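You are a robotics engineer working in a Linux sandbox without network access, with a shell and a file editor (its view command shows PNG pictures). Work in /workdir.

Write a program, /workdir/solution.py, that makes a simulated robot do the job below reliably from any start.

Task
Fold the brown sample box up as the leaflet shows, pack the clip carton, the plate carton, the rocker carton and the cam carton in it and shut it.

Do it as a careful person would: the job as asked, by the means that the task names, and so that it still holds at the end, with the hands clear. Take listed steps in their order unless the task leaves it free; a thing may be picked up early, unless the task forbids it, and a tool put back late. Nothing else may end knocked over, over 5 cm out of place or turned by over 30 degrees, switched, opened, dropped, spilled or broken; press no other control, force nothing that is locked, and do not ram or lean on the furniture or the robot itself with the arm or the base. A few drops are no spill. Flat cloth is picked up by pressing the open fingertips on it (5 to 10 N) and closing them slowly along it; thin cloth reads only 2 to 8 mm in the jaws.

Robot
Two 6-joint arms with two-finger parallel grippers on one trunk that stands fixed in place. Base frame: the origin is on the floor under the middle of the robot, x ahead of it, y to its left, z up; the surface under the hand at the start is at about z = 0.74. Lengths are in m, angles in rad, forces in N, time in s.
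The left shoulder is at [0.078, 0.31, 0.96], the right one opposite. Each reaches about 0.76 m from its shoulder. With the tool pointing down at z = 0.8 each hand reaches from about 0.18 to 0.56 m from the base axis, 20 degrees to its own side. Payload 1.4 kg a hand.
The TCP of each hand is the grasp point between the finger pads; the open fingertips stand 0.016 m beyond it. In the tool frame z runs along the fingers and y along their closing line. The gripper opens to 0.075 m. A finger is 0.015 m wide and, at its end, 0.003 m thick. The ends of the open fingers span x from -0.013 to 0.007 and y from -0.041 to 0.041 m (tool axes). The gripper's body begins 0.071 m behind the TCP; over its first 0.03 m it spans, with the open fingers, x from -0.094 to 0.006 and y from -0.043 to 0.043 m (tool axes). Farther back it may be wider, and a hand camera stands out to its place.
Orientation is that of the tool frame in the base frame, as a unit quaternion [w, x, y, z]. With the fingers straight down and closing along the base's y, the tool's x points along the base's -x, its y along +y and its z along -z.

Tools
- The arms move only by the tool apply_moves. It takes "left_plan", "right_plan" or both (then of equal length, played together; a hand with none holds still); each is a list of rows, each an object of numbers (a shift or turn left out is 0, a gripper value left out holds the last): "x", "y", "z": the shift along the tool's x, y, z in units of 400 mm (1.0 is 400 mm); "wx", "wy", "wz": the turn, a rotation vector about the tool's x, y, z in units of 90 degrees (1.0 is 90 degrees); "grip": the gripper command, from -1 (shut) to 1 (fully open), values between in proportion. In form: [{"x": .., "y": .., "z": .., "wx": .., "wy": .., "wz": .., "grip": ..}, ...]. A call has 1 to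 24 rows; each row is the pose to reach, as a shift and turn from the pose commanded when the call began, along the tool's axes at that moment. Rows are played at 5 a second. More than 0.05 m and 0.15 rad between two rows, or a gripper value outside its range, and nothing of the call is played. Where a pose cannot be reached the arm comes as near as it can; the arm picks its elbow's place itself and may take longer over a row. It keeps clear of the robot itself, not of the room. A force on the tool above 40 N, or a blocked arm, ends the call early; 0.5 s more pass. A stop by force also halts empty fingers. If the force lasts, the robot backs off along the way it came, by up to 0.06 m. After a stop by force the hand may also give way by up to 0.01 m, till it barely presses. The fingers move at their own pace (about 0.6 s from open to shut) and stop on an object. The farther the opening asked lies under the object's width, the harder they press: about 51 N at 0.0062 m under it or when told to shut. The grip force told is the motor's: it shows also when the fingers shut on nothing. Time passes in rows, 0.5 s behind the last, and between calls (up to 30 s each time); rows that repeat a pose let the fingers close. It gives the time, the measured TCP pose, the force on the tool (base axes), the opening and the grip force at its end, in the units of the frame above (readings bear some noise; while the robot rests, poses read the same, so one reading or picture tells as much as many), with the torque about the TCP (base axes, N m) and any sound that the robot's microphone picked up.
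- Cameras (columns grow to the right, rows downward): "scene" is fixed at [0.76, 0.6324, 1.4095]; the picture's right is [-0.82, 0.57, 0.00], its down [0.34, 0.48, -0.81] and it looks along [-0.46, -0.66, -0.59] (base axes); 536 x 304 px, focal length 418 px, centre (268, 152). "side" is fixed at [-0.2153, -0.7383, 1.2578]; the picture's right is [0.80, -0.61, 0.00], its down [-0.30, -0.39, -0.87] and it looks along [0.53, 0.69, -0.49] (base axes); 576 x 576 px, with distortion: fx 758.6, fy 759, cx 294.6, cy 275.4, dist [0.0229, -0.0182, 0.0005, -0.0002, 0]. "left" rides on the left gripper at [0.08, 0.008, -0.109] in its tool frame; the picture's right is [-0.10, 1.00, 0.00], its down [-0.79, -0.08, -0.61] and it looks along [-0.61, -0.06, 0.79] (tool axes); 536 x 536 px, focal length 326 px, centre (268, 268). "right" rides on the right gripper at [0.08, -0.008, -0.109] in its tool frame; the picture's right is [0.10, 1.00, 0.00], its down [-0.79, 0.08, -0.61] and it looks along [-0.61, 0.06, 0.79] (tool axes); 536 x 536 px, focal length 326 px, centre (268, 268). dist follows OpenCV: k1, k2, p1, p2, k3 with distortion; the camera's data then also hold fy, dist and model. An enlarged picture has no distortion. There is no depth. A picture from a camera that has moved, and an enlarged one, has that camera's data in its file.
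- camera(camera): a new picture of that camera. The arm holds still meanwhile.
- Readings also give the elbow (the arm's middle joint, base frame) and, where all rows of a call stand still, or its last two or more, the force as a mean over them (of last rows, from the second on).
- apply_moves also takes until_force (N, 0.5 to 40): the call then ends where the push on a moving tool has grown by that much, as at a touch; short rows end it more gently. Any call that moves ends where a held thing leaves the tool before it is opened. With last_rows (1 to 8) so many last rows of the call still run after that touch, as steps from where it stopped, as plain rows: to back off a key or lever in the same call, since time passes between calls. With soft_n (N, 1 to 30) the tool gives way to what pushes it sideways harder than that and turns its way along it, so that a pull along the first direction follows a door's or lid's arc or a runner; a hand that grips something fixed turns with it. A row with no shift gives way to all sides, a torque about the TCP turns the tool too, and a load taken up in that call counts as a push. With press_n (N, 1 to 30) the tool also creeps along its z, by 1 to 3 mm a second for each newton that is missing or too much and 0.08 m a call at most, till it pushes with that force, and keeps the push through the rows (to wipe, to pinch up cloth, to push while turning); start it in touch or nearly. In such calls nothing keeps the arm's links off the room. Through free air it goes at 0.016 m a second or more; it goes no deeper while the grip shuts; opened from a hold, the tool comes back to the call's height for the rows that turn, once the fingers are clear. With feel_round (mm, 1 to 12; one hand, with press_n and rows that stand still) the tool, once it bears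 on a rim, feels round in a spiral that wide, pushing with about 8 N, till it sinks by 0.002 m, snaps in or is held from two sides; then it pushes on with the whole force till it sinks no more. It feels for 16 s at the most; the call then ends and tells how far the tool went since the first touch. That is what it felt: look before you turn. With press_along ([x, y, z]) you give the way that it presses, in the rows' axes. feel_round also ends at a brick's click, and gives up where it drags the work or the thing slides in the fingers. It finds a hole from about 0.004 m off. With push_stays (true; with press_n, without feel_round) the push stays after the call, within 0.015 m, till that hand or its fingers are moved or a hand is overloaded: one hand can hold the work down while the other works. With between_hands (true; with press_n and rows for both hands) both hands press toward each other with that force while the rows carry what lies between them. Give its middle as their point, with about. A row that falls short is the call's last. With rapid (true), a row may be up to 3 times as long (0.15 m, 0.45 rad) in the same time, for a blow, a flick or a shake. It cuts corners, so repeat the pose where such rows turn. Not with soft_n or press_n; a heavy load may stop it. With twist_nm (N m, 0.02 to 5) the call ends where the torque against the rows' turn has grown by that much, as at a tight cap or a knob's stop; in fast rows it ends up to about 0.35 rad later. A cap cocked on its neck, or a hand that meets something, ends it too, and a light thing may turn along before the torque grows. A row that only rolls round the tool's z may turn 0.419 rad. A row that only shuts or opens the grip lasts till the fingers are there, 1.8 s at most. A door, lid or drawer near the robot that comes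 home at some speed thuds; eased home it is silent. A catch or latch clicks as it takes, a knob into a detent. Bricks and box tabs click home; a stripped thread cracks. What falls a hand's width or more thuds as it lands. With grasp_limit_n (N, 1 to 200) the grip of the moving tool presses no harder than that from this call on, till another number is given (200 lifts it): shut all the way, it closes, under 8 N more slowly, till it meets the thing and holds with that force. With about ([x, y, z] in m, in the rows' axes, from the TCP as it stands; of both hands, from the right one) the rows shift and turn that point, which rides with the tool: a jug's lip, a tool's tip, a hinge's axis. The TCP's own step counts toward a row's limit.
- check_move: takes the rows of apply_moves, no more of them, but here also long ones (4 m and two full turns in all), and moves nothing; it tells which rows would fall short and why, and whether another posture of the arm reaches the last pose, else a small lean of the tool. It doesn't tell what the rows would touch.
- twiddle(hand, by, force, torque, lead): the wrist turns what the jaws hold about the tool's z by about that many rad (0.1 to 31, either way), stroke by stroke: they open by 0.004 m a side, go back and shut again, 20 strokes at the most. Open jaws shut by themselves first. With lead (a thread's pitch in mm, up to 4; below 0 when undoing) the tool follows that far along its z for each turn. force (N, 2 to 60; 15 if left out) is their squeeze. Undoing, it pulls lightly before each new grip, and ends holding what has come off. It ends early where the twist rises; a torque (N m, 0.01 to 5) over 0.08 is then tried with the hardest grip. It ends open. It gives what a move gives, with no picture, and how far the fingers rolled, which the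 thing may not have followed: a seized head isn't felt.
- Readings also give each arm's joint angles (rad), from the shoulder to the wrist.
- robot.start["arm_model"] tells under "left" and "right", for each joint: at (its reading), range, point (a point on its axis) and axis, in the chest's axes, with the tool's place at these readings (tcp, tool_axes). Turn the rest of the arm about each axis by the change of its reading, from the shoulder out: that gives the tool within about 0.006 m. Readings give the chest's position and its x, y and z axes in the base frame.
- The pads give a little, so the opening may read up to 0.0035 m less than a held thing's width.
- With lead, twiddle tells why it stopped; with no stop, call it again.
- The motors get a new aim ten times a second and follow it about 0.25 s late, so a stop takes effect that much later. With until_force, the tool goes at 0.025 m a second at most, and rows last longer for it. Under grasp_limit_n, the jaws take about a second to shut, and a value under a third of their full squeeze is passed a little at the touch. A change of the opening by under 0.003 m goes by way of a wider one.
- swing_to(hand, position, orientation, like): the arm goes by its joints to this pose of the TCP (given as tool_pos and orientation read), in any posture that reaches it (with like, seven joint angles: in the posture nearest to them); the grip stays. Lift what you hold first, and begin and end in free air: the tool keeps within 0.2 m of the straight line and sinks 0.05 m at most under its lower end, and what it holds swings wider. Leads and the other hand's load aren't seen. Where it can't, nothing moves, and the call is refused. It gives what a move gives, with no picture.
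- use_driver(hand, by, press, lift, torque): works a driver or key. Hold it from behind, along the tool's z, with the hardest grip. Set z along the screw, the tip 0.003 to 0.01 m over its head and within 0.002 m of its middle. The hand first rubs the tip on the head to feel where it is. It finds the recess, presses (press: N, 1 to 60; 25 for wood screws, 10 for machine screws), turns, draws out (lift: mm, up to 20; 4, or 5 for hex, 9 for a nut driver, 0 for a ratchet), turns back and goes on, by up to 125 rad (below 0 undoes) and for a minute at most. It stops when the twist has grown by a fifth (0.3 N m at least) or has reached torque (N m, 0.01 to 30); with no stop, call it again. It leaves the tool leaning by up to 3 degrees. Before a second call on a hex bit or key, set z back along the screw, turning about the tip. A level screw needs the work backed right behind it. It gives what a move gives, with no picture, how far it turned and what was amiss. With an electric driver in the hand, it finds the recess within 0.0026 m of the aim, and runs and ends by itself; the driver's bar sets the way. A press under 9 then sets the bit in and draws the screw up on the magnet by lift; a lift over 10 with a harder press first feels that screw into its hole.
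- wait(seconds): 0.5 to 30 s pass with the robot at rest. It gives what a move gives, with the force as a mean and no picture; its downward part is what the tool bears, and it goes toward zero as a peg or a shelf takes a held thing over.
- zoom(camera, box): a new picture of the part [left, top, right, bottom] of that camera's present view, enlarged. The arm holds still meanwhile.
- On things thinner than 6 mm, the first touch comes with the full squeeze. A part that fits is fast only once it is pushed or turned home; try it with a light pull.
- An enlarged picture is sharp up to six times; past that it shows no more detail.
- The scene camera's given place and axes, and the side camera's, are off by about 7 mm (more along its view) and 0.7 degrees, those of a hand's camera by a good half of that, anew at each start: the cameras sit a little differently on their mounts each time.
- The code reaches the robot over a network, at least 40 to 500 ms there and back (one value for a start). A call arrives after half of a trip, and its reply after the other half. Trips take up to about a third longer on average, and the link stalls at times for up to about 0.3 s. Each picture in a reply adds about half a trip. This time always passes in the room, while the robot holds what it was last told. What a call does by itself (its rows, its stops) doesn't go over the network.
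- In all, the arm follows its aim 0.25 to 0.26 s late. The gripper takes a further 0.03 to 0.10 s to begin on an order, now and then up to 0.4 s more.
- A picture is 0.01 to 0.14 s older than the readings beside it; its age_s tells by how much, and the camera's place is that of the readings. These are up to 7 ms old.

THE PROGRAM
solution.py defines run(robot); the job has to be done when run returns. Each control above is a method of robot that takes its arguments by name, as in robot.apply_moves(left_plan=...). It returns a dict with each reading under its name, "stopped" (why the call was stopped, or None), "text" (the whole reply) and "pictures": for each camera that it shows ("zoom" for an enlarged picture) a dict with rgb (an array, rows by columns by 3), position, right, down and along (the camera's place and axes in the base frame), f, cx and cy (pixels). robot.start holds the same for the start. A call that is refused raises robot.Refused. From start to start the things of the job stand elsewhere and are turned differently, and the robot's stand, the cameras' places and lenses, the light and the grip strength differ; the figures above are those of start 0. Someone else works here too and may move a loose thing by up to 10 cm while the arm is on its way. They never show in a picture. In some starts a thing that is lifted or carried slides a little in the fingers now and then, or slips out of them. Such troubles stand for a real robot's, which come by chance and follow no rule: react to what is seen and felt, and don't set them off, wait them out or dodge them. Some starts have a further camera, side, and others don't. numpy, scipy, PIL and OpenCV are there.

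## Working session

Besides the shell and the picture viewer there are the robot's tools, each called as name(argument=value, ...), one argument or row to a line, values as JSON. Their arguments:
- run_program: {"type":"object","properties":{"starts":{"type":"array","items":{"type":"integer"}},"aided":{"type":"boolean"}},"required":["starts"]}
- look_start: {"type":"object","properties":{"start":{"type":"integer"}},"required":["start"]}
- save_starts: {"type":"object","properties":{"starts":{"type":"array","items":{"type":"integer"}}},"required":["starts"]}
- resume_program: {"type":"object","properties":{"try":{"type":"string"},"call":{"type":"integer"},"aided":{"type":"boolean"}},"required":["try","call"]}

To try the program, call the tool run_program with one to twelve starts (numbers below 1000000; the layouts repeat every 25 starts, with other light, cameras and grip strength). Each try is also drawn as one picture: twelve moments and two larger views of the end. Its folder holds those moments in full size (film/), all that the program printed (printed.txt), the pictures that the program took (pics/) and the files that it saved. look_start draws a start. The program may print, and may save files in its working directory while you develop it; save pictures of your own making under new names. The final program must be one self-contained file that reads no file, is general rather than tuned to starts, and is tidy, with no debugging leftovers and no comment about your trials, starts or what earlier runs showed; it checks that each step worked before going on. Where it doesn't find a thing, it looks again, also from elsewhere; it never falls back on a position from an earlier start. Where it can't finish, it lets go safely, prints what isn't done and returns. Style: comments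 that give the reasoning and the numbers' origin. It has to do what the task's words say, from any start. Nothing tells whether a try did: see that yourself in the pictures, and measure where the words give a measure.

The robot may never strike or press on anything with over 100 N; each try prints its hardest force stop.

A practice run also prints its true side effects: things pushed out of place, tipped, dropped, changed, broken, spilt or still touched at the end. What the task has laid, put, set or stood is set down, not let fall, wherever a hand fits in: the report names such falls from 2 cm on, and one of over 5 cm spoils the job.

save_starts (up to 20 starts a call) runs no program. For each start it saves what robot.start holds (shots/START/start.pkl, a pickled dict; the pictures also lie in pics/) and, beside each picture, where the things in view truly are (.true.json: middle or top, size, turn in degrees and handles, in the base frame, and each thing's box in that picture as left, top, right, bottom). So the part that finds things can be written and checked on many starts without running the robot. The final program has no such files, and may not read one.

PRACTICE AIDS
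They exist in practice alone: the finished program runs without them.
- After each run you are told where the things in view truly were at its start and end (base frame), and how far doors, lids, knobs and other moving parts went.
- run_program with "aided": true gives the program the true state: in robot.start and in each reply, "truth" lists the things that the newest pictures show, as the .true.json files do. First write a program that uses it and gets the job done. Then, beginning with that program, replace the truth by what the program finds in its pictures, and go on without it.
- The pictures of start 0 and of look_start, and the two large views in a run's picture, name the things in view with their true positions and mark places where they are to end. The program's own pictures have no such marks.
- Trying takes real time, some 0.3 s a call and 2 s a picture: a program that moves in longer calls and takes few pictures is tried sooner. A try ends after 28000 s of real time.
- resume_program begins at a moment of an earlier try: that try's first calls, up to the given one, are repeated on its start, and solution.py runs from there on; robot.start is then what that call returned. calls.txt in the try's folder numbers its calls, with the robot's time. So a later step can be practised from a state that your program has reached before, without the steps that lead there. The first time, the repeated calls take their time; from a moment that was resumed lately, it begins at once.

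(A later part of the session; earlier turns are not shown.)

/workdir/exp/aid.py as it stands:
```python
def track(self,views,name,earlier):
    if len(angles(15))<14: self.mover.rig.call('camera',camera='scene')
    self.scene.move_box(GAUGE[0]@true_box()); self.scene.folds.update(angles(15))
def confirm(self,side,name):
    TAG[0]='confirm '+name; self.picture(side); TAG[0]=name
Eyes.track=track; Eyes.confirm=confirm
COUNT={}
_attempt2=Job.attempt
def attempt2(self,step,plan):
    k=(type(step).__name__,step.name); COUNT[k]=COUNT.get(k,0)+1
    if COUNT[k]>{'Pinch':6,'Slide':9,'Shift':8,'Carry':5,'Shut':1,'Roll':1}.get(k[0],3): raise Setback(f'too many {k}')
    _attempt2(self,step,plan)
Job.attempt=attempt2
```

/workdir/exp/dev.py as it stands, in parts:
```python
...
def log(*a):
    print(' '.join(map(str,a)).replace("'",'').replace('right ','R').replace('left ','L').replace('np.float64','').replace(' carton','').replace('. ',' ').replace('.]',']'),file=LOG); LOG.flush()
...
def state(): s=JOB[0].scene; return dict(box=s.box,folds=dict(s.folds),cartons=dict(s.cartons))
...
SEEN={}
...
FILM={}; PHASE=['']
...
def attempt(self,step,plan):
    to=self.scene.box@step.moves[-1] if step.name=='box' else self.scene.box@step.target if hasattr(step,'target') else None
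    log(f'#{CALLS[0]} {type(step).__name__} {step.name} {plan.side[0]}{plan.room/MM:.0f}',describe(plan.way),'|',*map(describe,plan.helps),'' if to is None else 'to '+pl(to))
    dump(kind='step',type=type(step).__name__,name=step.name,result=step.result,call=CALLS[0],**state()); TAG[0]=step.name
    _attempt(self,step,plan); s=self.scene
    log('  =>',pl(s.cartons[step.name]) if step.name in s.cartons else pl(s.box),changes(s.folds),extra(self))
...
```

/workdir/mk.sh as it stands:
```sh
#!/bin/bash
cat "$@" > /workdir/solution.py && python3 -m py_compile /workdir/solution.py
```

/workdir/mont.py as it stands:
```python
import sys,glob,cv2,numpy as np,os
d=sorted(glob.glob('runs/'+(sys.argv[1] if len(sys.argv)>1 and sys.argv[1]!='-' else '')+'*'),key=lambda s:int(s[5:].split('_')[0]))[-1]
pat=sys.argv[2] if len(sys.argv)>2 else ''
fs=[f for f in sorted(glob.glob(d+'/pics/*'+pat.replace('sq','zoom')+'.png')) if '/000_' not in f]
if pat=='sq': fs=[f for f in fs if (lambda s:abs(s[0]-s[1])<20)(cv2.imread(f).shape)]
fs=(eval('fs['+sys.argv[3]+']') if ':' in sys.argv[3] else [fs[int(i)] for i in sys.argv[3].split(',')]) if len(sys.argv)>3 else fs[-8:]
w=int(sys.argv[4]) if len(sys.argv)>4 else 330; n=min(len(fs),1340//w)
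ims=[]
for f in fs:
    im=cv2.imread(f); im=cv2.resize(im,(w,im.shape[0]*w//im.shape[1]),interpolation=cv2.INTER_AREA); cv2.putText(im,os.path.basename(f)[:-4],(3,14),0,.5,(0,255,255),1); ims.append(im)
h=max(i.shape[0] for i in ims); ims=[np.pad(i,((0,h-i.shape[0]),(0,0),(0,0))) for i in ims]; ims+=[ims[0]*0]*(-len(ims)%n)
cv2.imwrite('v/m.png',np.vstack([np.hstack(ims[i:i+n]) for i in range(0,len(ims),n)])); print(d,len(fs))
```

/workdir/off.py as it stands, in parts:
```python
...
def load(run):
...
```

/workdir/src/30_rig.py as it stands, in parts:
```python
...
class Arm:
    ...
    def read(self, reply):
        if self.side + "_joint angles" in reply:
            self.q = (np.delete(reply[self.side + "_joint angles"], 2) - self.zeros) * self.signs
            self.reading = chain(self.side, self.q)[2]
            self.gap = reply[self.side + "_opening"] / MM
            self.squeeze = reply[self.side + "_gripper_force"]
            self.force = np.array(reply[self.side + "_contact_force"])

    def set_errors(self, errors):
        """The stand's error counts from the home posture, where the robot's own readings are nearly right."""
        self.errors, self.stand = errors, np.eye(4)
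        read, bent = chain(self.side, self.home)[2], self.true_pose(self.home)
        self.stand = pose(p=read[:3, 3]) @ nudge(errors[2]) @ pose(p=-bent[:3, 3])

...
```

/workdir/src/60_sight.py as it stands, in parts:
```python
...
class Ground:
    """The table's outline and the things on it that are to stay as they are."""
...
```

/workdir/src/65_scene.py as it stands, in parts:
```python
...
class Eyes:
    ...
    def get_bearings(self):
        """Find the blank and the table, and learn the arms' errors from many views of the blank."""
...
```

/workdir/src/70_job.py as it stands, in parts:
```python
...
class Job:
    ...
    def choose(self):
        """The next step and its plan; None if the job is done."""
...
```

```bash
cd /workdir && cat > lg.py <<'EOF'
"""lg.py run [pattern]: one line a step; phases for steps that match the pattern"""
import sys,glob,re
for d in sorted(glob.glob(f'runs/{sys.argv[1]}')):
    print('=====',d); pat=sys.argv[2] if len(sys.argv)>2 else None
    for b in re.split(r'\n(?=#|GAVE|end|DONE|Trace)',open(d+'/log.txt').read()):
        L=b.strip().split('\n')
        if pat:
            if re.search(pat,L[0]): print('\n'.join(l for l in L if len(sys.argv)<4 or not l.startswith('    ') or re.search(sys.argv[3],l)))
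        elif L[0].startswith('Trace'): print(b[-700:])
        elif L[0].startswith('box'): print(L[0][:20])
        else: print(re.sub(r' cam .*?(?= to |$)','',L[0]),*[l.strip()[:70 if 'SETB' in l else 200] for l in L[1:] if not l.startswith('    ') and 'NOTE stopped' not in l])
EOF
python3 lg.py '055*'
```

```text
===== runs/055_start11
box 326,-135,-1 {cli
#56 Slide box l54 to 380,-150,0 => 371,-148,0 {}
#74 Pinch Rside r22 => 374,-148,0 {Rside: 21}
#90 Pinch Rside r30 => 378,-148,-1 {Rside: 30}
#105 Pinch Rside r37 => 378,-148,-1 {Rside: 68}
#121 Pinch Rside r47 => 378,-147,-1 {Rside: 74}
#136 Pinch Lside r17 => 376,-148,0 {Lside: 19}
#150 Pinch Lside r24 => 375,-149,0 {Lside: 34}
#164 Pinch Lside r25 => 374,-149,0 {Lside: 67}
#178 Pinch Lside r30 => 371,-150,0 {Lside: 75}
#193 Ear Lback ear r32 => 370,-150,0 {Lback ear: 87}
#214 Ear Rback ear r30 => 371,-150,0 {Rback ear: 93}
#235 Ear Lfront ear l43 SETBACK shut stopped in row 8 (Lhand): the held thing Lthe tool; the c => 372,-153,-1 {Lfront ear: 100}
#261 Ear Rfront ear l21 => 372,-153,-1 {Rfront ear: 88}
#283 Pinch inner wall r38 SETBACK lift stopped in row 6 (Rhand): the held thing Lthe tool; the c => 372,-163,-1 {inner wall: 10}
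#300 Pinch inner wall r37 => 372,-174,-1 {inner wall: 16}
#315 Pinch inner wall r37 => 371,-185,-1 {wall top: 3, inner wall: 22}
#330 Slide box l30 to 400,-180,0 => 395,-182,-1 {}
#348 Roll front wall l9 => 397,-172,0 {front wall: 43, inner wall: 54, Lfront ear: 82, Rfront ear: 80}
#380 Slide box l31 to 380,-150,0 => 387,-157,0 {}
#397 Slide box l54 to 380,-150,0 => 383,-151,0 {}
#415 Ear Rfront ear l10 => 383,-151,0 {inner wall: 42, Lfront ear: 99, Rfront ear: 92}
#436 Slide box l32 to 400,-180,0 => 400,-179,-1 {}
#456 Slide box l42 to 400,-180,0 => 400,-179,-1 {}
#475 Slide box l42 to 400,-180,0 => 400,-179,0 {}
#491 Slide box l32 to 400,-180,0 => 400,-179,-1 {}
#510 Slide box l42 to 400,-180,0 => 401,-180,0 {}
GAVE UP too many (Slide, box)
end 922s real 884s calls 529
===== runs/055_start22
box 258,-198,-37 {cl
#56 Carry clip l9 to 520,280,0 => 520,282,-2 {}
#69 Carry plate l21 to 580,340,0 => 581,340,-2 {}
#80 Carry rocker l34 to 540,200,0 => 537,201,0 {}
#92 Slide box l26 to 400,30,-70 => 371,3,-68 {}
#114 Pinch Rside r14 => 371,-3,-68 {Rside: 20}
#128 Pinch Rside r18 => 374,-17,-69 {Rside: 30}
#143 Pinch Rside r34 => 375,-23,-69 {Rside: 64}
#158 Pinch Rside r50 => 376,-25,-69 {Rside: 73}
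#172 Pinch Lside r20 => 376,-27,-69 {Lside: 14}
#185 Pinch Lside r18 => 374,-22,-68 {Lside: 23}
#198 Pinch Lside r17 => 370,-12,-67 {Lside: 32}
#213 Pinch Lside r25 => 369,-10,-67 {Lside: 60}
#229 Pinch Lside r30 => 370,-10,-67 {Lside: 70}
#245 Ear Lback ear r18 => 369,-10,-67 {Lback ear: 86}
#266 Carry to 260,-300,0 => 258,-302,1 {}
#279 Slide box l29 to 400,30,-30 => 396,32,-40 {}
#298 Slide box l31 to 400,30,-30 => 393,36,-35 {}
#316 Slide box l34 to 400,30,-30 => 395,33,-34 {}
#334 Slide box l31 to 400,30,-30 => 396,33,-31 {}
#352 Ear Rback ear r9 => 396,33,-31 {Rback ear: 10}
#373 Ear Rback ear r8 => 396,33,-31 {Rback ear: 52}
#394 Ear Rback ear r32 => 396,33,-31 {Rback ear: 60}
GAVE UP too many (Ear, Rback ear)
end 713s real 639s calls 415
===== runs/055_start5
box 428,-76,-70 {cli
#58 Pinch Rside r10 => 427,-73,-69 {Rside: 13}
#72 Pinch Rside r8 => 428,-79,-70 {Rside: 24}
#85 Pinch Rside r12 => 430,-88,-70 {}
#98 Pinch Rside r20 => 430,-94,-71 {Rside: 32}
#111 Pinch Rside r28 => 431,-94,-71 {Rside: 66}
#125 Pinch Rside r46 => 431,-94,-71 {Rside: 72}
#140 Pinch Lside r24 => 432,-96,-71 {Lside: 6}
#153 Pinch Lside r24 => 426,-85,-70 {Lside: 24}
#166 Pinch Lside r37 => 421,-75,-68 {Lside: 29}
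#180 Pinch Lside r37 => 421,-75,-69 {Lside: 45}
#194 Pinch Lside r44 => 422,-75,-69 {Lside: 71}
#209 Ear Lback ear r24 => 423,-76,-68 {Lback ear: 61}
#233 Ear Lback ear r26 => 424,-78,-67 {Lback ear: 65}
#255 Ear Lback ear r29 => 424,-78,-67 {Lback ear: 88}
#277 Ear Rback ear r26 SETBACK approach swing_to was refused: it found no way there; nothing  => 424,-77,-67 {}
#292 Ear Rback ear r26 SETBACK approach swing_to was refused: it found no way there; nothing  => 425,-76,-67 {}
#308 Ear Rback ear r26 SETBACK approach swing_to was refused: it found no way there; nothing  => 425,-76,-67 {}
GAVE UP too many (Ear, Rback ear)
end 588s real 497s calls 324
===== runs/055_start6
box 476,-225,-4 {cli
#66 Pinch Rside r15 => 476,-226,-4 {Rside: 20}
#80 Pinch Rside r13 => 477,-226,-4 {Rside: 31}
#94 Pinch Rside r9 => 477,-226,-4 {Rside: 63}
#109 Carry plate l27 to 340,280,0 => 336,281,-2 {}
#121 Carry to 380,180,0 => 377,179,1 {}
#135 Slide box l24 to 400,-120,0 => 416,-139,-1 {}
#153 Pinch Rside r26 => 415,-139,-1 {Rside: 73}
#170 Pinch Lside r28 SETBACK lift stopped in row 6 (Rhand): the arm was blocked (hand on so => 412,-140,-1 {Lside: 19}
#185 Pinch Lside r47 => 405,-141,0 {Lside: 32}
#199 Pinch Lside r46 => 404,-141,0 {Lside: 69}
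#215 Ear Lback ear r47 => 404,-141,0 {Lside: 65, Lback ear: 73}
#237 Pinch Lside r50 => 377,-145,1 {Lside: 69}
#252 Ear Lback ear r47 => 375,-147,1 {Lside: 61}
#273 Pinch Lside r49 SETBACK fold stopped in row 6 (Rhand): the force on the tool passed it => 330,-153,4 {Lside: 69}
#290 Ear Lback ear r33 => 330,-153,4 {Lside: 66}
#312 Pinch Lside r41 => 299,-159,7 {Lside: 69}
#329 Slide box l13 to 420,-120,10 => 395,-126,8 {}
GAVE UP too many (Ear, Lback ear)
end 635s real 588s calls 348
```

```bash
cd /workdir && python3 lg.py '055_start11' '#(90|105|121|164|178|348) ' 'lift|fold|raise|over|tuck|close|push|shut|held'; head -30 runs/034*/log.txt | cut -c1-260; grep -h -o "[LR]side: [0-9]*" runs/0[23]*/log.txt | tr '\n' ' ' | sed 's/side: //g' | cut -c1-900
```

```text
===== runs/055_start11
#90 Pinch Rside r30 cam -90 lean 0>-180 x-86 | 
    lift: err -3,1,-2 gap 55/58 sq 5 F -3,-2,21 
  => 378,-148,-1 {Rside: 30}
#105 Pinch Rside r37 cam -90 lean 0>-180 x-83 | 
    lift: err -2,1,0 gap 53/51 sq 5 F -3,0,22 
    fold: err -2,1,-1 gap 55/56 sq 0 F 1,1,21 
  => 378,-148,-1 {Rside: 68}
#121 Pinch Rside r47 cam -90 lean 0>-180 x-62 | 
    lift: err 6,0,-5 gap 45/62 sq 0 F -4,-2,21 
    fold: err 0,1,-1 gap 66/67 sq 0 F -1,0,20 
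  => 378,-147,-1 {Rside: 74}
#164 Pinch Lside r25 cam 90 lean 0>-180 x81 | 
    lift: err -6,-3,-4 gap 49/48 sq 0 F 1,-1,21 
    fold: err -7,-4,-6 gap 52/53 sq 0 F -1,0,21 
  => 374,-149,0 {Lside: 67}
#178 Pinch Lside r30 cam 90 lean 0>-180 x62 | 
    lift: err -18,-4,-10 gap 42/63 sq 0 F -2,0,21 
    fold: err -7,-6,-5 gap 67/68 sq 0 F -3,0,22 
  => 371,-150,0 {Lside: 75}
#348 Roll front wall l9 cam -163 lean 44>133 x-41 | cam -137 lean 32>-60 x6 cam 130 lean 0>-180 x60 
    raise: err 2,-9,12 gap 3/3 sq 0 F -2,3,1 
    over: err 2,-9,25 gap 50/50 sq 0 F -4,5,9 
    tuck: err 5,-23,37 gap 50/50 sq 0 F -3,1,11 
    close: err 4,-27,30 gap 38/37 sq 0 F -3,2,12 
    push: err 6,-27,28 gap 23/27 sq 0 F -3,0,12 
    shut: err 6,-26,30 gap 0/12 sq 39 F -3,2,14 
    held: err 7,-26,24 gap 0/10 sq 39 F 0,-4,9 
    held: err 7,-25,24 gap 0/10 sq 39 F 0,-2,8 
  => 397,-172,0 {front wall: 43, inner wall: 54, Lfront ear: 82, Rfront ear: 80}
  look [ 0.377 -0.136] -1 9 {inner wall: 20, wall top: 2, Lfront ear: 88, Rfront ear: 87, Lside: 81, Rside: 81, Lback ear: 84, Rback ear: 91}
369s Roll front wall room 7 Lcam -163 lean 44>133 x-41 | Rcam -136 lean 22>-60 x4 Rcam 130 lean 0>-180 x58
   down: err [1. 0. 3.] gap 2/3 sq 0 F [0. 0. 3.] box [0. 0. 1.] 0 0 {}
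   raise: err [ 2. -7. 11.] gap 2/3 sq 0 F [-1.  2.  0.] box [0. 0. 1.] 0 0 {inner wall: 34, wall top: 10, front wall: 74}
   over: err [ 1. -2.  5.] gap 50/50 sq 2 F [-0.  1.  4.] box [0. 0. 1.] 0 0 {inner wall: 59, wall top: 16, Lfront ear: 92, front wall: 90, Rfront ear: 92}
   tuck: err [ 0.  4. -1.] gap 50/50 sq 1 F [-0.  2.  4.] box [0. 0. 1.] 0 0 {inner wall: 98, Lfront ear: 90, Rfront ear: 90}
   close: err [ 1. -0.  5.] gap 37/37 sq 13 F [-3.  5. 10.] box [0. 0. 1.] 0 0 {inner wall: 107}
   push: err [ 1. -2.  9.] gap 29/27 sq 22 F [-1.  1. 10.] box [0. 0. 1.] 0 0 {inner wall: 112, wall top: 22, Lside: 84, Rside: 84}
   shut: err [ 0.  0. 11.] gap 12/12 sq 50 F [-1.  1. 12.] box [0. 0. 1.] 0 0 {inner wall: 124, wall top: 54, Lside: 87, Rside: 87}
   held: err [1. 0. 4.] gap 9/10 sq 26 F [ 3. -3.  6.] box [0. 0. 1.] 0 0 {inner wall: 121, wall top: 58}
  NOTE heard: click, click
   held: err [ 2. -0.  2.] gap 10/10 sq 10 F [ 0. -0.  4.] box [ 0. -1.  1.] 0 0 {inner wall: 101, wall top: 80, Lside: 89, Rside: 89}
   open: err [-1.  1. -3.] gap 75/75 sq 0 F [ 0. -1.  0.] box [-0.  1.  1.] 0 0 {wall top: 78}
   leave: err [-3. -4. -8.] gap 75/75 sq 0 F [ 2. -4. -1.] box [-0.  1.  1.] 0 0 {}
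  look [ 0.377 -0.135] -1 10 {}
R81 L75 L68 R72 L70 R74 L77 L70 R72 L72 R74 L75 R76 R81 L75 L132 L136 L118 L79 R137 R140 R121 R83 L84 L80 L84 L80 R81 R63 R83 L73 L61 R87 L80 R83 R72 L68 L72 R75 L74 L76 R77 R81 L75 L133 R81 L75 L132 L135 L80 L78 L80 R76 R65 L65 R81 R78 R80 L68 R81 L75 L135 L80 L76 L84 L80 R89 R81 L75 L89 L81 R90 R82 L84 L81 L86 L81 L86 L81 L84 L81 L81 R81 L84 R84 L81 R82 L81 R81 L81 R81 L84 R84 L87 R87 L81 R81 L84 R84 L87 R87 L89 R89 L89 R89 L89 R89 L89 R89 L89 R89 L89 R89 
```

```bash
cd /workdir && cat >> off.py <<'EOF'
def records(run):
    d=sorted(glob.glob(f'/workdir/runs/{run}'))[-1]; f=open(d+'/shots.pkl','rb')
    while True:
        try: yield pickle.load(f)
        except (EOFError,pickle.UnpicklingError): return
EOF
cat > res.py <<'EOF'
"""res.py run call: write exp/state.py with what the program knew at that call"""
from off import *
import base64,zlib
run,call=sys.argv[1],int(sys.argv[2]); S={}
for r in records(run):
    if r['kind']=='cal': S['errors']=r['errors']; S['ground']={k:np.float16(np.minimum(v,.2)) if isinstance(v,np.ndarray) else v for k,v in r['ground'].items()}
    if r.get('call',1e9)<=call: S.update({k:r[k] for k in('box','folds','cartons')})
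open('exp/state.py','w').write(f'''import base64,zlib
STATE=pickle.loads(zlib.decompress(base64.b64decode({base64.b64encode(zlib.compress(pickle.dumps(S)))!r})))
def _bearings(self):
    s=self.scene; s.box,s.folds,s.cartons=STATE['box'],STATE['folds'],STATE['cartons']; s.ground=Ground.__new__(Ground); CALLS[0]={call}; SEEN.update(s.folds); PHASE_SEEN.update(s.folds)
    vars(s.ground).update({{k:np.float32(v) if isinstance(v,np.ndarray) else v for k,v in STATE['ground'].items()}})
    for h,a in self.arms.items(): a.set_errors(STATE['errors'][h])
''')
EOF
tail -2 runs/055_start11/calls.txt; sed -n 347,350p runs/055_start11/calls.txt | cut -c1-100
cat > exp/x.py <<'EOF'
def main(job):
    job.eyes.get_bearings()
    for p in ('raise','over','tuck','push'): FILM['Roll.'+p]=('scene',(0,76,40),0.2)
    job.attempt(*job.choose())
EOF
python3 res.py 055_start11 348 && ./mk.sh src/*.py exp/dev.py exp/aid.py exp/state.py exp/x.py
```

```text
528 921.5 s swing_to
529 921.7 s camera
347 617.6 s swing_to
348 617.8 s camera
349 619.7 s swing_to
350 619.9 s camera
```

resume_program(
  try="055_start11",
  call=348,
  aided=true,
)

```text
start 11: the program crashed; ended at 618 s after 0 calls; force stops 0; side effects: none; picture: runs/056_start11/film.png
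truly, at the start (base frame, m): brown sample box middle [0.326, -0.135, 0.741], turned 179.0 degrees; clip carton middle [0.424, 0.205, 0.75], turned -6.0 degrees; brown sample box inside top [0.326, -0.136, 0.743], turned 179.0 degrees; plate carton middle [0.568, 0.138, 0.75], turned 155.0 degrees; rocker carton middle [0.296, 0.133, 0.75], turned -175.0 degrees; cam carton middle [0.393, 0.101, 0.75], turned -72.0 degrees; brown sample box right front ear middle [0.228, -0.032, 0.741], turned to -0.0 degrees (shut 90.0, open 0.0); rocker middle [0.405, 0.303, 0.747], turned -84.0 degrees; brown sample box front wall middle [0.327, -0.035, 0.741], turned to -0.0 degrees (shut 90.0, open 0.0); brown sample box wall top middle [0.328, -0.01, 0.741], turned to -0.0 degrees (shut 90.0, open 0.0); dimmer knob middle [0.33, 0.35, 0.747], turned -90.0 degrees; brown sample box right side middle [0.227, -0.134, 0.741], turned to 0.0 degrees (shut 90.0, open 0.0); brown sample box inner wall middle [0.328, 0.016, 0.741], turned to 0.0 degrees (shut 90.0, open 0.0); rocker middle [0.405, 0.359, 0.747], turned -94.0 degrees; lamp lens middle [0.33, 0.41, 0.746], turned -90.0 degrees; rocker middle [0.405, 0.415, 0.747], turned -87.0 degrees
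truly, at the end (base frame, m): brown sample box middle [0.395, -0.182, 0.742], turned 179.0 degrees; clip carton middle [0.424, 0.205, 0.75], turned -6.0 degrees; brown sample box inside top [0.395, -0.184, 0.743], turned 179.0 degrees; plate carton middle [0.568, 0.138, 0.75], turned 155.0 degrees; rocker carton middle [0.296, 0.133, 0.75], turned -175.0 degrees; cam carton middle [0.393, 0.101, 0.75], turned -72.0 degrees; brown sample box right lid wing middle [0.304, -0.377, 0.742], turned to 0.1 degrees (shut 90.0, open 0.0); brown sample box right back ear middle [0.336, -0.254, 0.77], turned to 92.2 degrees (shut 90.0, open 0.0); brown sample box right front ear middle [0.34, -0.107, 0.771], turned to 86.9 degrees (shut 90.0, open 0.0); brown sample box lid middle [0.393, -0.376, 0.741], turned to 0.0 degrees (shut 90.0, open 0.0); brown sample box back wall middle [0.394, -0.282, 0.742], turned to -0.0 degrees (shut 90.0, open 0.0); brown sample box lid flap middle [0.392, -0.465, 0.742], turned to 0.1 degrees (shut 90.0, open 0.0); brown sample box left back ear middle [0.452, -0.258, 0.77], turned to 85.6 degrees (shut 90.0, open 0.0); brown sample box inner wall middle [0.397, -0.034, 0.751], turned to 21.6 degrees (shut 90.0, open 0.0); brown sample box right side middle [0.312, -0.181, 0.763], turned to 73.8 degrees (shut 90.0, open 0.0); brown sample box wall top middle [0.396, -0.057, 0.742], turned to 2.9 degrees (shut 90.0, open 0.0)
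truly, parts that move: brown sample box right front ear turns from 90 (shut) to 0 (open) degrees: -0 at the start, -1.3 to 172 on the way, 86.9 at the end; brown sample box front wall turns from 90 (shut) to 0 (open) degrees: -0 at the start, -0.5 to 0.6 on the way, -0 at the end; brown sample box wall top turns from 90 (shut) to 0 (open) degrees: -0 at the start, -0.5 to 14.8 on the way, 2.9 at the end; brown sample box right side turns from 90 (shut) to 0 (open) degrees: 0 at the start, 0 to 117.8 on the way, 73.8 at the end; brown sample box inner wall turns from 90 (shut) to 0 (open) degrees: 0 at the start, 0 to 48.4 on the way, 21.6 at the end; brown sample box left front ear turns from 90 (shut) to 0 (open) degrees: -0 at the start, -0.8 to 172 on the way, 99.3 at the end; brown sample box right back ear turns from 90 (shut) to 0 (open) degrees: 0 at the start, -1.4 to 172 on the way, 92.2 at the end; brown sample box left side turns from 90 (shut) to 0 (open) degrees: 0 at the start, 0 to 125.9 on the way, 75.3 at the end
Traceback (most recent call last):
  File "solution.py", line 2008, in run
    take(robot.start); job=Job(robot); JOB.append(job); dump(kind='start',start=robot.start); t=time.time()
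                           ~~~^^^^^^^
  File "solution.py", line 1888, in __init__
    self.mover = Mover(robot)
                 ~~~~~^^^^^^^
  File "solution.py", line 1611, in __init__
    self.rig, self.scene = Rig(robot), Scene()
                           ~~~^^^^^^^
  File "solution.py", line 432, in __init__
    self.arms = {side: Arm(side, robot.start) for side in SIDES}
                       ~~~^^^^^^^^^^^^^^^^^^^
  File "solution.py", line 379, in __init__
    picture = start["pictures"][side]
              ~~~~~~~~~~~~~~~~~^^^^^^
KeyError: 'right'
```

```bash
cd /workdir && python3 lg.py '056*' Roll && python3 mont.py - zoom 0:4 660
```

```text
===== runs/056_start11Traceback (most recent call last):
  File "/workdir/mont.py", line 11, in <module>
    h=max(i.shape[0] for i in ims); ims=[np.pad(i,((0,h-i.shape[0]),(0,0),(0,0))) for i in ims]; ims+=[ims[0]*0]*(-len(ims)%n)
ValueError: max() iterable argument is empty
```

View /workdir/v/m.png

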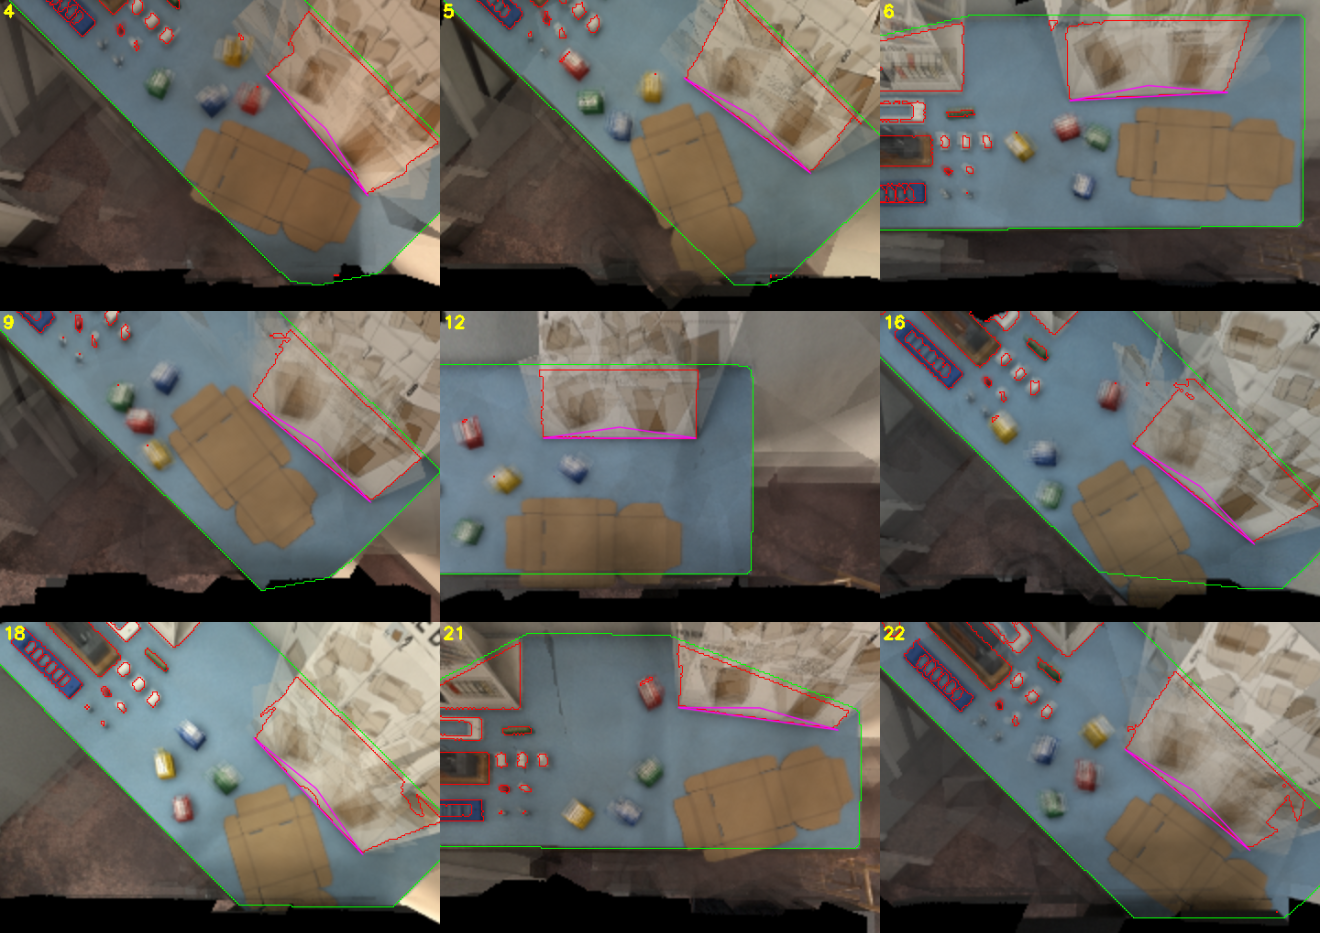

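```bash
cd /workdir && ls && wc -l src/*.py exp/*.py && cat mk.sh && cat src/00_head.py src/10_kin.py
```

```text
__pycache__
cal11.pkl
exp
last.sh
lg.py
mk.sh
mock.py
mont.py
off.py
old
pics
res.py
runs
shots
solution.py
src
start0
t0.py
t1.py
t10.py
t11.py
t12.py
t13.py
t14.py
t15.py
t16.py
t17.py
t18.py
t19.py
t2.py
t20.py
t21.py
t22.py
t23.py
t24.py
t3.py
t4.py
t5.py
t6.py
t7.py
t8.py
t9.py
v
   110 src/00_head.py
   112 src/10_kin.py
   101 src/20_box.py
   172 src/30_rig.py
   179 src/40_plan.py
   463 src/50_steps.py
   316 src/60_sight.py
   151 src/65_scene.py
   331 src/70_job.py
    13 exp/aid.py
    23 exp/aid11.py
    77 exp/arm0.py
    50 exp/cal11.py
    77 exp/dev.py
    22 exp/e1.py
    16 exp/e10.py
     5 exp/e11.py
     6 exp/e12.py
    17 exp/e13.py
    11 exp/e14.py
    10 exp/e2.py
    17 exp/e3.py
    15 exp/e4.py
    18 exp/e5.py
    19 exp/e6.py
    33 exp/e7.py
    12 exp/e8.py
     7 exp/e9.py
    35 exp/fit0.py
    72 exp/lib1.py
    23 exp/p1.py
     8 exp/s1.py
     6 exp/state.py
     4 exp/x.py
  2531 total
#!/bin/bash
cat "$@" > /workdir/solution.py && python3 -m py_compile /workdir/solution.py
import contextlib
import functools
import itertools
import math
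from collections import namedtuple

import cv2
import numpy as np
from scipy import ndimage, optimize
from scipy.spatial.distance import cdist
from scipy.spatial.transform import Rotation

MM = 1e-3
DEG = math.pi / 180
X, Y, Z = np.eye(3)
SIDES = ("right", "left")
OTHER = {"left": "right", "right": "left"}
TABLE = 0.74


class Setback(Exception):
    """A step did not go as planned; it may be tried again after a new look."""


# ---------------------------------------------------------------- poses (4 x 4 matrices)

def sin(degrees):
    return math.sin(degrees * DEG)


def cos(degrees):
    return math.cos(degrees * DEG)


def unit(v):
    v = np.asarray(v, float)
    return v / np.maximum(np.linalg.norm(v, axis=-1, keepdims=True), 1e-12)


def heading(degrees):
    return np.array([cos(degrees), sin(degrees), 0.0])


def bearing(v):
    return math.atan2(v[1], v[0]) / DEG


def rot(vector):
    """Rotation matrix of a rotation vector."""
    return cv2.Rodrigues(np.asarray(vector, float))[0]


def rotvec(R):
    return Rotation.from_matrix(R).as_rotvec()


def pose(R=np.eye(3), p=(0, 0, 0)):
    T = np.zeros(np.shape(R)[:-2] + (4, 4))
    T[..., :3, :3], T[..., :3, 3], T[..., 3, 3] = R, p, 1
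    return T


def nudge(v):
    """The pose of six numbers: a rotation vector and a shift."""
    return pose(rot(v[:3]), v[3:])


def on_table(x, y, yaw):
    return pose(rot(Z * yaw * DEG), (x, y, TABLE))


def place_of(T):
    return np.array([T[0, 3], T[1, 3], bearing(T[:, 0])])


def turned(point, vector):
    """A turn about an axis through a point."""
    R = rot(vector)
    return pose(R, point - R @ point)


def inv(T):
    return np.linalg.inv(T)


def apply(T, points):
    return np.asarray(points, float) @ T[:3, :3].T + T[:3, 3]


def blend(A, B, t):
    """The pose a fraction t of the way from A to B."""
    turn = rotvec(A[:3, :3].T @ B[:3, :3])
    return pose(A[:3, :3] @ rot(t * turn), A[:3, 3] + t * (B[:3, 3] - A[:3, 3]))


def apart(A, B):
    """Distance and angle between two poses."""
    c = (np.trace(A[:3, :3].T @ B[:3, :3]) - 1) / 2
    return np.linalg.norm(A[:3, 3] - B[:3, 3]), math.acos(min(1.0, max(-1.0, c)))


def wrap(degrees, period=360):
    return (degrees + period / 2) % period - period / 2


def block_distance(points, low, high):
    """How far points lie outside an axis-parallel block."""
    return np.linalg.norm(np.maximum(np.maximum(low - points, points - high), 0), axis=-1)


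# ---------------------------------------------------------------- the arms' geometry

# Link sizes, worked out from robot.start["arm_model"]; both arms are built alike.
SHOULDER_OUT, UPPER_ARM, WRIST_LINK = 0.02, 0.264, 0.074
FOREARM, FOREARM_KINK = math.hypot(0.245, 0.06), math.atan2(0.06, 0.245)
WRIST_TO_TCP = np.array([0.044, 0.0, 0.1663])
ARM_BASE = {"left": np.array([0.06, 0.3, 0.96]), "right": np.array([0.06, -0.3, 0.96])}
JOINT_LOW = np.array([-2.583, -1.536, 0.035, -1.536, -1.536, -2.059])
JOINT_HIGH = np.array([2.583, 2.059, 3.054, 1.536, 1.536, 2.059])
STIFFNESS = np.array([80.0, 80.0, 80.0, 10.0, 10.0, 10.0])  # N m per rad that a joint is pushed off its aim
FULL_GAP, TIP = 75.0, 16.0  # mm: the widest opening, and the fingertips beyond the TCP

# The hand as balls, in mm of the tool frame. A finger is a triangular plate: its edge on the camera's
# side (+x) is straight, the other one slopes, and it thickens on the outside. Rows: x, z, radius.
FINGER_BALLS = np.array([(6, 14, 2), (-7, 14, 2), (5, 0, 3), (-19, 0, 3), (3, -15, 5), (-13, -16, 5), (-30, -17, 5),
                         (0, -31, 8), (-21, -33, 8), (-43, -36, 8), (-4, -56, 15), (-30, -56, 15), (-56, -58, 14),
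                         (-82, -66, 13)]) * MM
# Rows: x, y, z, radius. The rail plate, the motor with its plug, the knuckle, the camera and its stalk.
BODY_BALLS = np.array([(-14, 24, -80, 25), (-14, -24, -80, 25), (-74, 24, -80, 25), (-74, -24, -80, 25),
                       (-44, 0, -105, 34), (-44, 0, -138, 34), (-85, 0, -108, 18), (-44, 0, -170, 45),
                       (83, 0, -125, 25), (45, 0, -130, 15), (10, 0, -136, 15)]) * MM
# The wrist with its outstanding motor, the forearm, the elbow and the upper arm.
ARM_RADII = np.array([42, 42, 50, 42, 40, 42, 48, 55, 42, 42]) * MM
RADII = np.r_[FINGER_BALLS[:, 2], FINGER_BALLS[:, 2], BODY_BALLS[:, 3], ARM_RADII]
FINGERS, BEHIND_FINGERS = slice(0, 2 * len(FINGER_BALLS)), slice(2 * len(FINGER_BALLS), None)


def dot(a, b):
    return (a * b).sum(-1)


def chain(side, q):
    """Points on the six joints' axes, those axes, and the tool's pose, for any array of joint angles.

    The joints are counted the same way for both arms: yaw, shoulder, elbow, wrist pitch,
    wrist sideways (0 is straight) and roll.
    """
    yaw, lift, bend, wrist_pitch, sideways, roll = np.moveaxis(q, -1, 0)[..., None]
    out, across = np.cos(yaw) * X + np.sin(yaw) * Y, np.cos(yaw) * Y - np.sin(yaw) * X

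    def lean(angle):
        return np.sin(angle) * out + np.cos(angle) * Z

    shoulder = ARM_BASE[side] + SHOULDER_OUT * out
    elbow = shoulder + UPPER_ARM * lean(lift)
    wrist = elbow + FOREARM * lean(lift + bend - FOREARM_KINK)
    pitch = lift + bend + wrist_pitch
    link, x0 = lean(pitch), lean(pitch + math.pi / 2)
    knuckle = wrist + WRIST_LINK * link
    z = np.cos(sideways) * link - np.sin(sideways) * across
    y0 = np.cos(sideways) * across + np.sin(sideways) * link
    R = np.stack([np.cos(roll) * x0 + np.sin(roll) * y0, np.cos(roll) * y0 - np.sin(roll) * x0, z], -1)
    points = np.stack([shoulder - SHOULDER_OUT * out, shoulder, elbow, wrist, knuckle, knuckle], -2)
    axes = np.stack([Z + 0 * z, across, across, across, x0, z], -2)
    return points, axes, pose(R, knuckle + R @ WRIST_TO_TCP)


def joints_for(side, T):
    """Joint angles for tool poses (elbow up)."""
    R = T[..., :3, :3]
    knuckle = T[..., :3, 3] - R @ WRIST_TO_TCP - ARM_BASE[side]
    out = unit(knuckle * (1, 1, 0))
    across, z = np.cross(Z, out), R[..., 2]
    sideways = np.arcsin(np.clip(-dot(z, across), -1, 1))
    pitch = np.arctan2(dot(z, out), z[..., 2]) % (2 * math.pi)
    x0 = np.cos(pitch)[..., None] * out - np.sin(pitch)[..., None] * Z
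    roll = np.arctan2(-dot(R[..., 1], x0), dot(R[..., 0], x0))
    r = dot(knuckle, out) - SHOULDER_OUT - WRIST_LINK * np.sin(pitch)
    h = knuckle[..., 2] - WRIST_LINK * np.cos(pitch)
    bend = np.arccos(np.clip((r * r + h * h - UPPER_ARM ** 2 - FOREARM ** 2) / (2 * UPPER_ARM * FOREARM), -1, 1))
    lift = np.arctan2(r, h) - np.arctan2(FOREARM * np.sin(bend), UPPER_ARM + FOREARM * np.cos(bend))
    bend = bend + FOREARM_KINK
    return np.stack([np.arctan2(out[..., 1], out[..., 0]), lift, bend, pitch - lift - bend, sideways, roll], -1)


def joint_room(q):
    """The least room to a limit in rad. An elbow within 0.2 rad of straight counts as at its limit."""
    return np.minimum(np.minimum(q - JOINT_LOW, JOINT_HIGH - q).min(-1), (q[..., 2] - FOREARM_KINK - 0.2) / 2)


def wind_up(side, q, force, at):
    """How far the soft joints must be aimed past q for the hand to push with a force at a point."""
    points, axes, _ = chain(side, q)
    return dot(np.cross(axes, at[..., None, :] - points), force[..., None, :]) / STIFFNESS


def weight_torques(side, q):
    """What the arm's own weight loads each joint with (link masses in kg, usual for arms of this size)."""
    points, axes, T = chain(side, q)
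    middles = (points[..., 1:5, :] + points[..., 2:6, :]) / 2
    centres = [*np.moveaxis(middles, -2, 0), T[..., :3, :] @ (-0.035, 0, -0.095, 1)]
    return sum(-9.81 * mass * np.cross(axes, centre[..., None, :] - points)[..., 2] * (np.arange(6) < borne_by)
               for mass, centre, borne_by in zip((1.47, 0.98, 0.47, 0.4, 0.7), centres, range(2, 7)))


def balls(side, q, gap):
    """Centres of the balls (see RADII) that stand for an arm; gap is the jaws' opening in mm."""
    points, axes, T = chain(side, q)
    x, z, r = FINGER_BALLS.T
    local = np.vstack([np.c_[x, r, z], np.c_[x, -r, z], BODY_BALLS[:, :3]])
    slide = np.r_[np.ones(len(r)), -np.ones(len(r)), np.zeros(len(BODY_BALLS))][:, None] * Y
    local = local + np.asarray(gap)[..., None, None] * MM / 2 * slide
    hand = local @ np.swapaxes(T[..., :3, :3], -1, -2) + T[..., None, :3, 3]
    _, shoulder, elbow, wrist, knuckle, _ = np.moveaxis(points, -2, 0)
    straight = unit(elbow - wrist)
    forearm = math.cos(FOREARM_KINK) * straight + math.sin(FOREARM_KINK) * np.cross(axes[..., 1, :], straight)
    links = [knuckle - 0.072 * axes[..., 4, :], (wrist + knuckle) / 2 - 0.01 * axes[..., 4, :]]
    links += [wrist + length * forearm for length in (0, 0.055, 0.11, 0.16, 0.21)]
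    links += [elbow + t * (shoulder - elbow) for t in (0, 0.25, 0.5)]
    return np.concatenate([hand, np.stack(links, -2)], -2)
```

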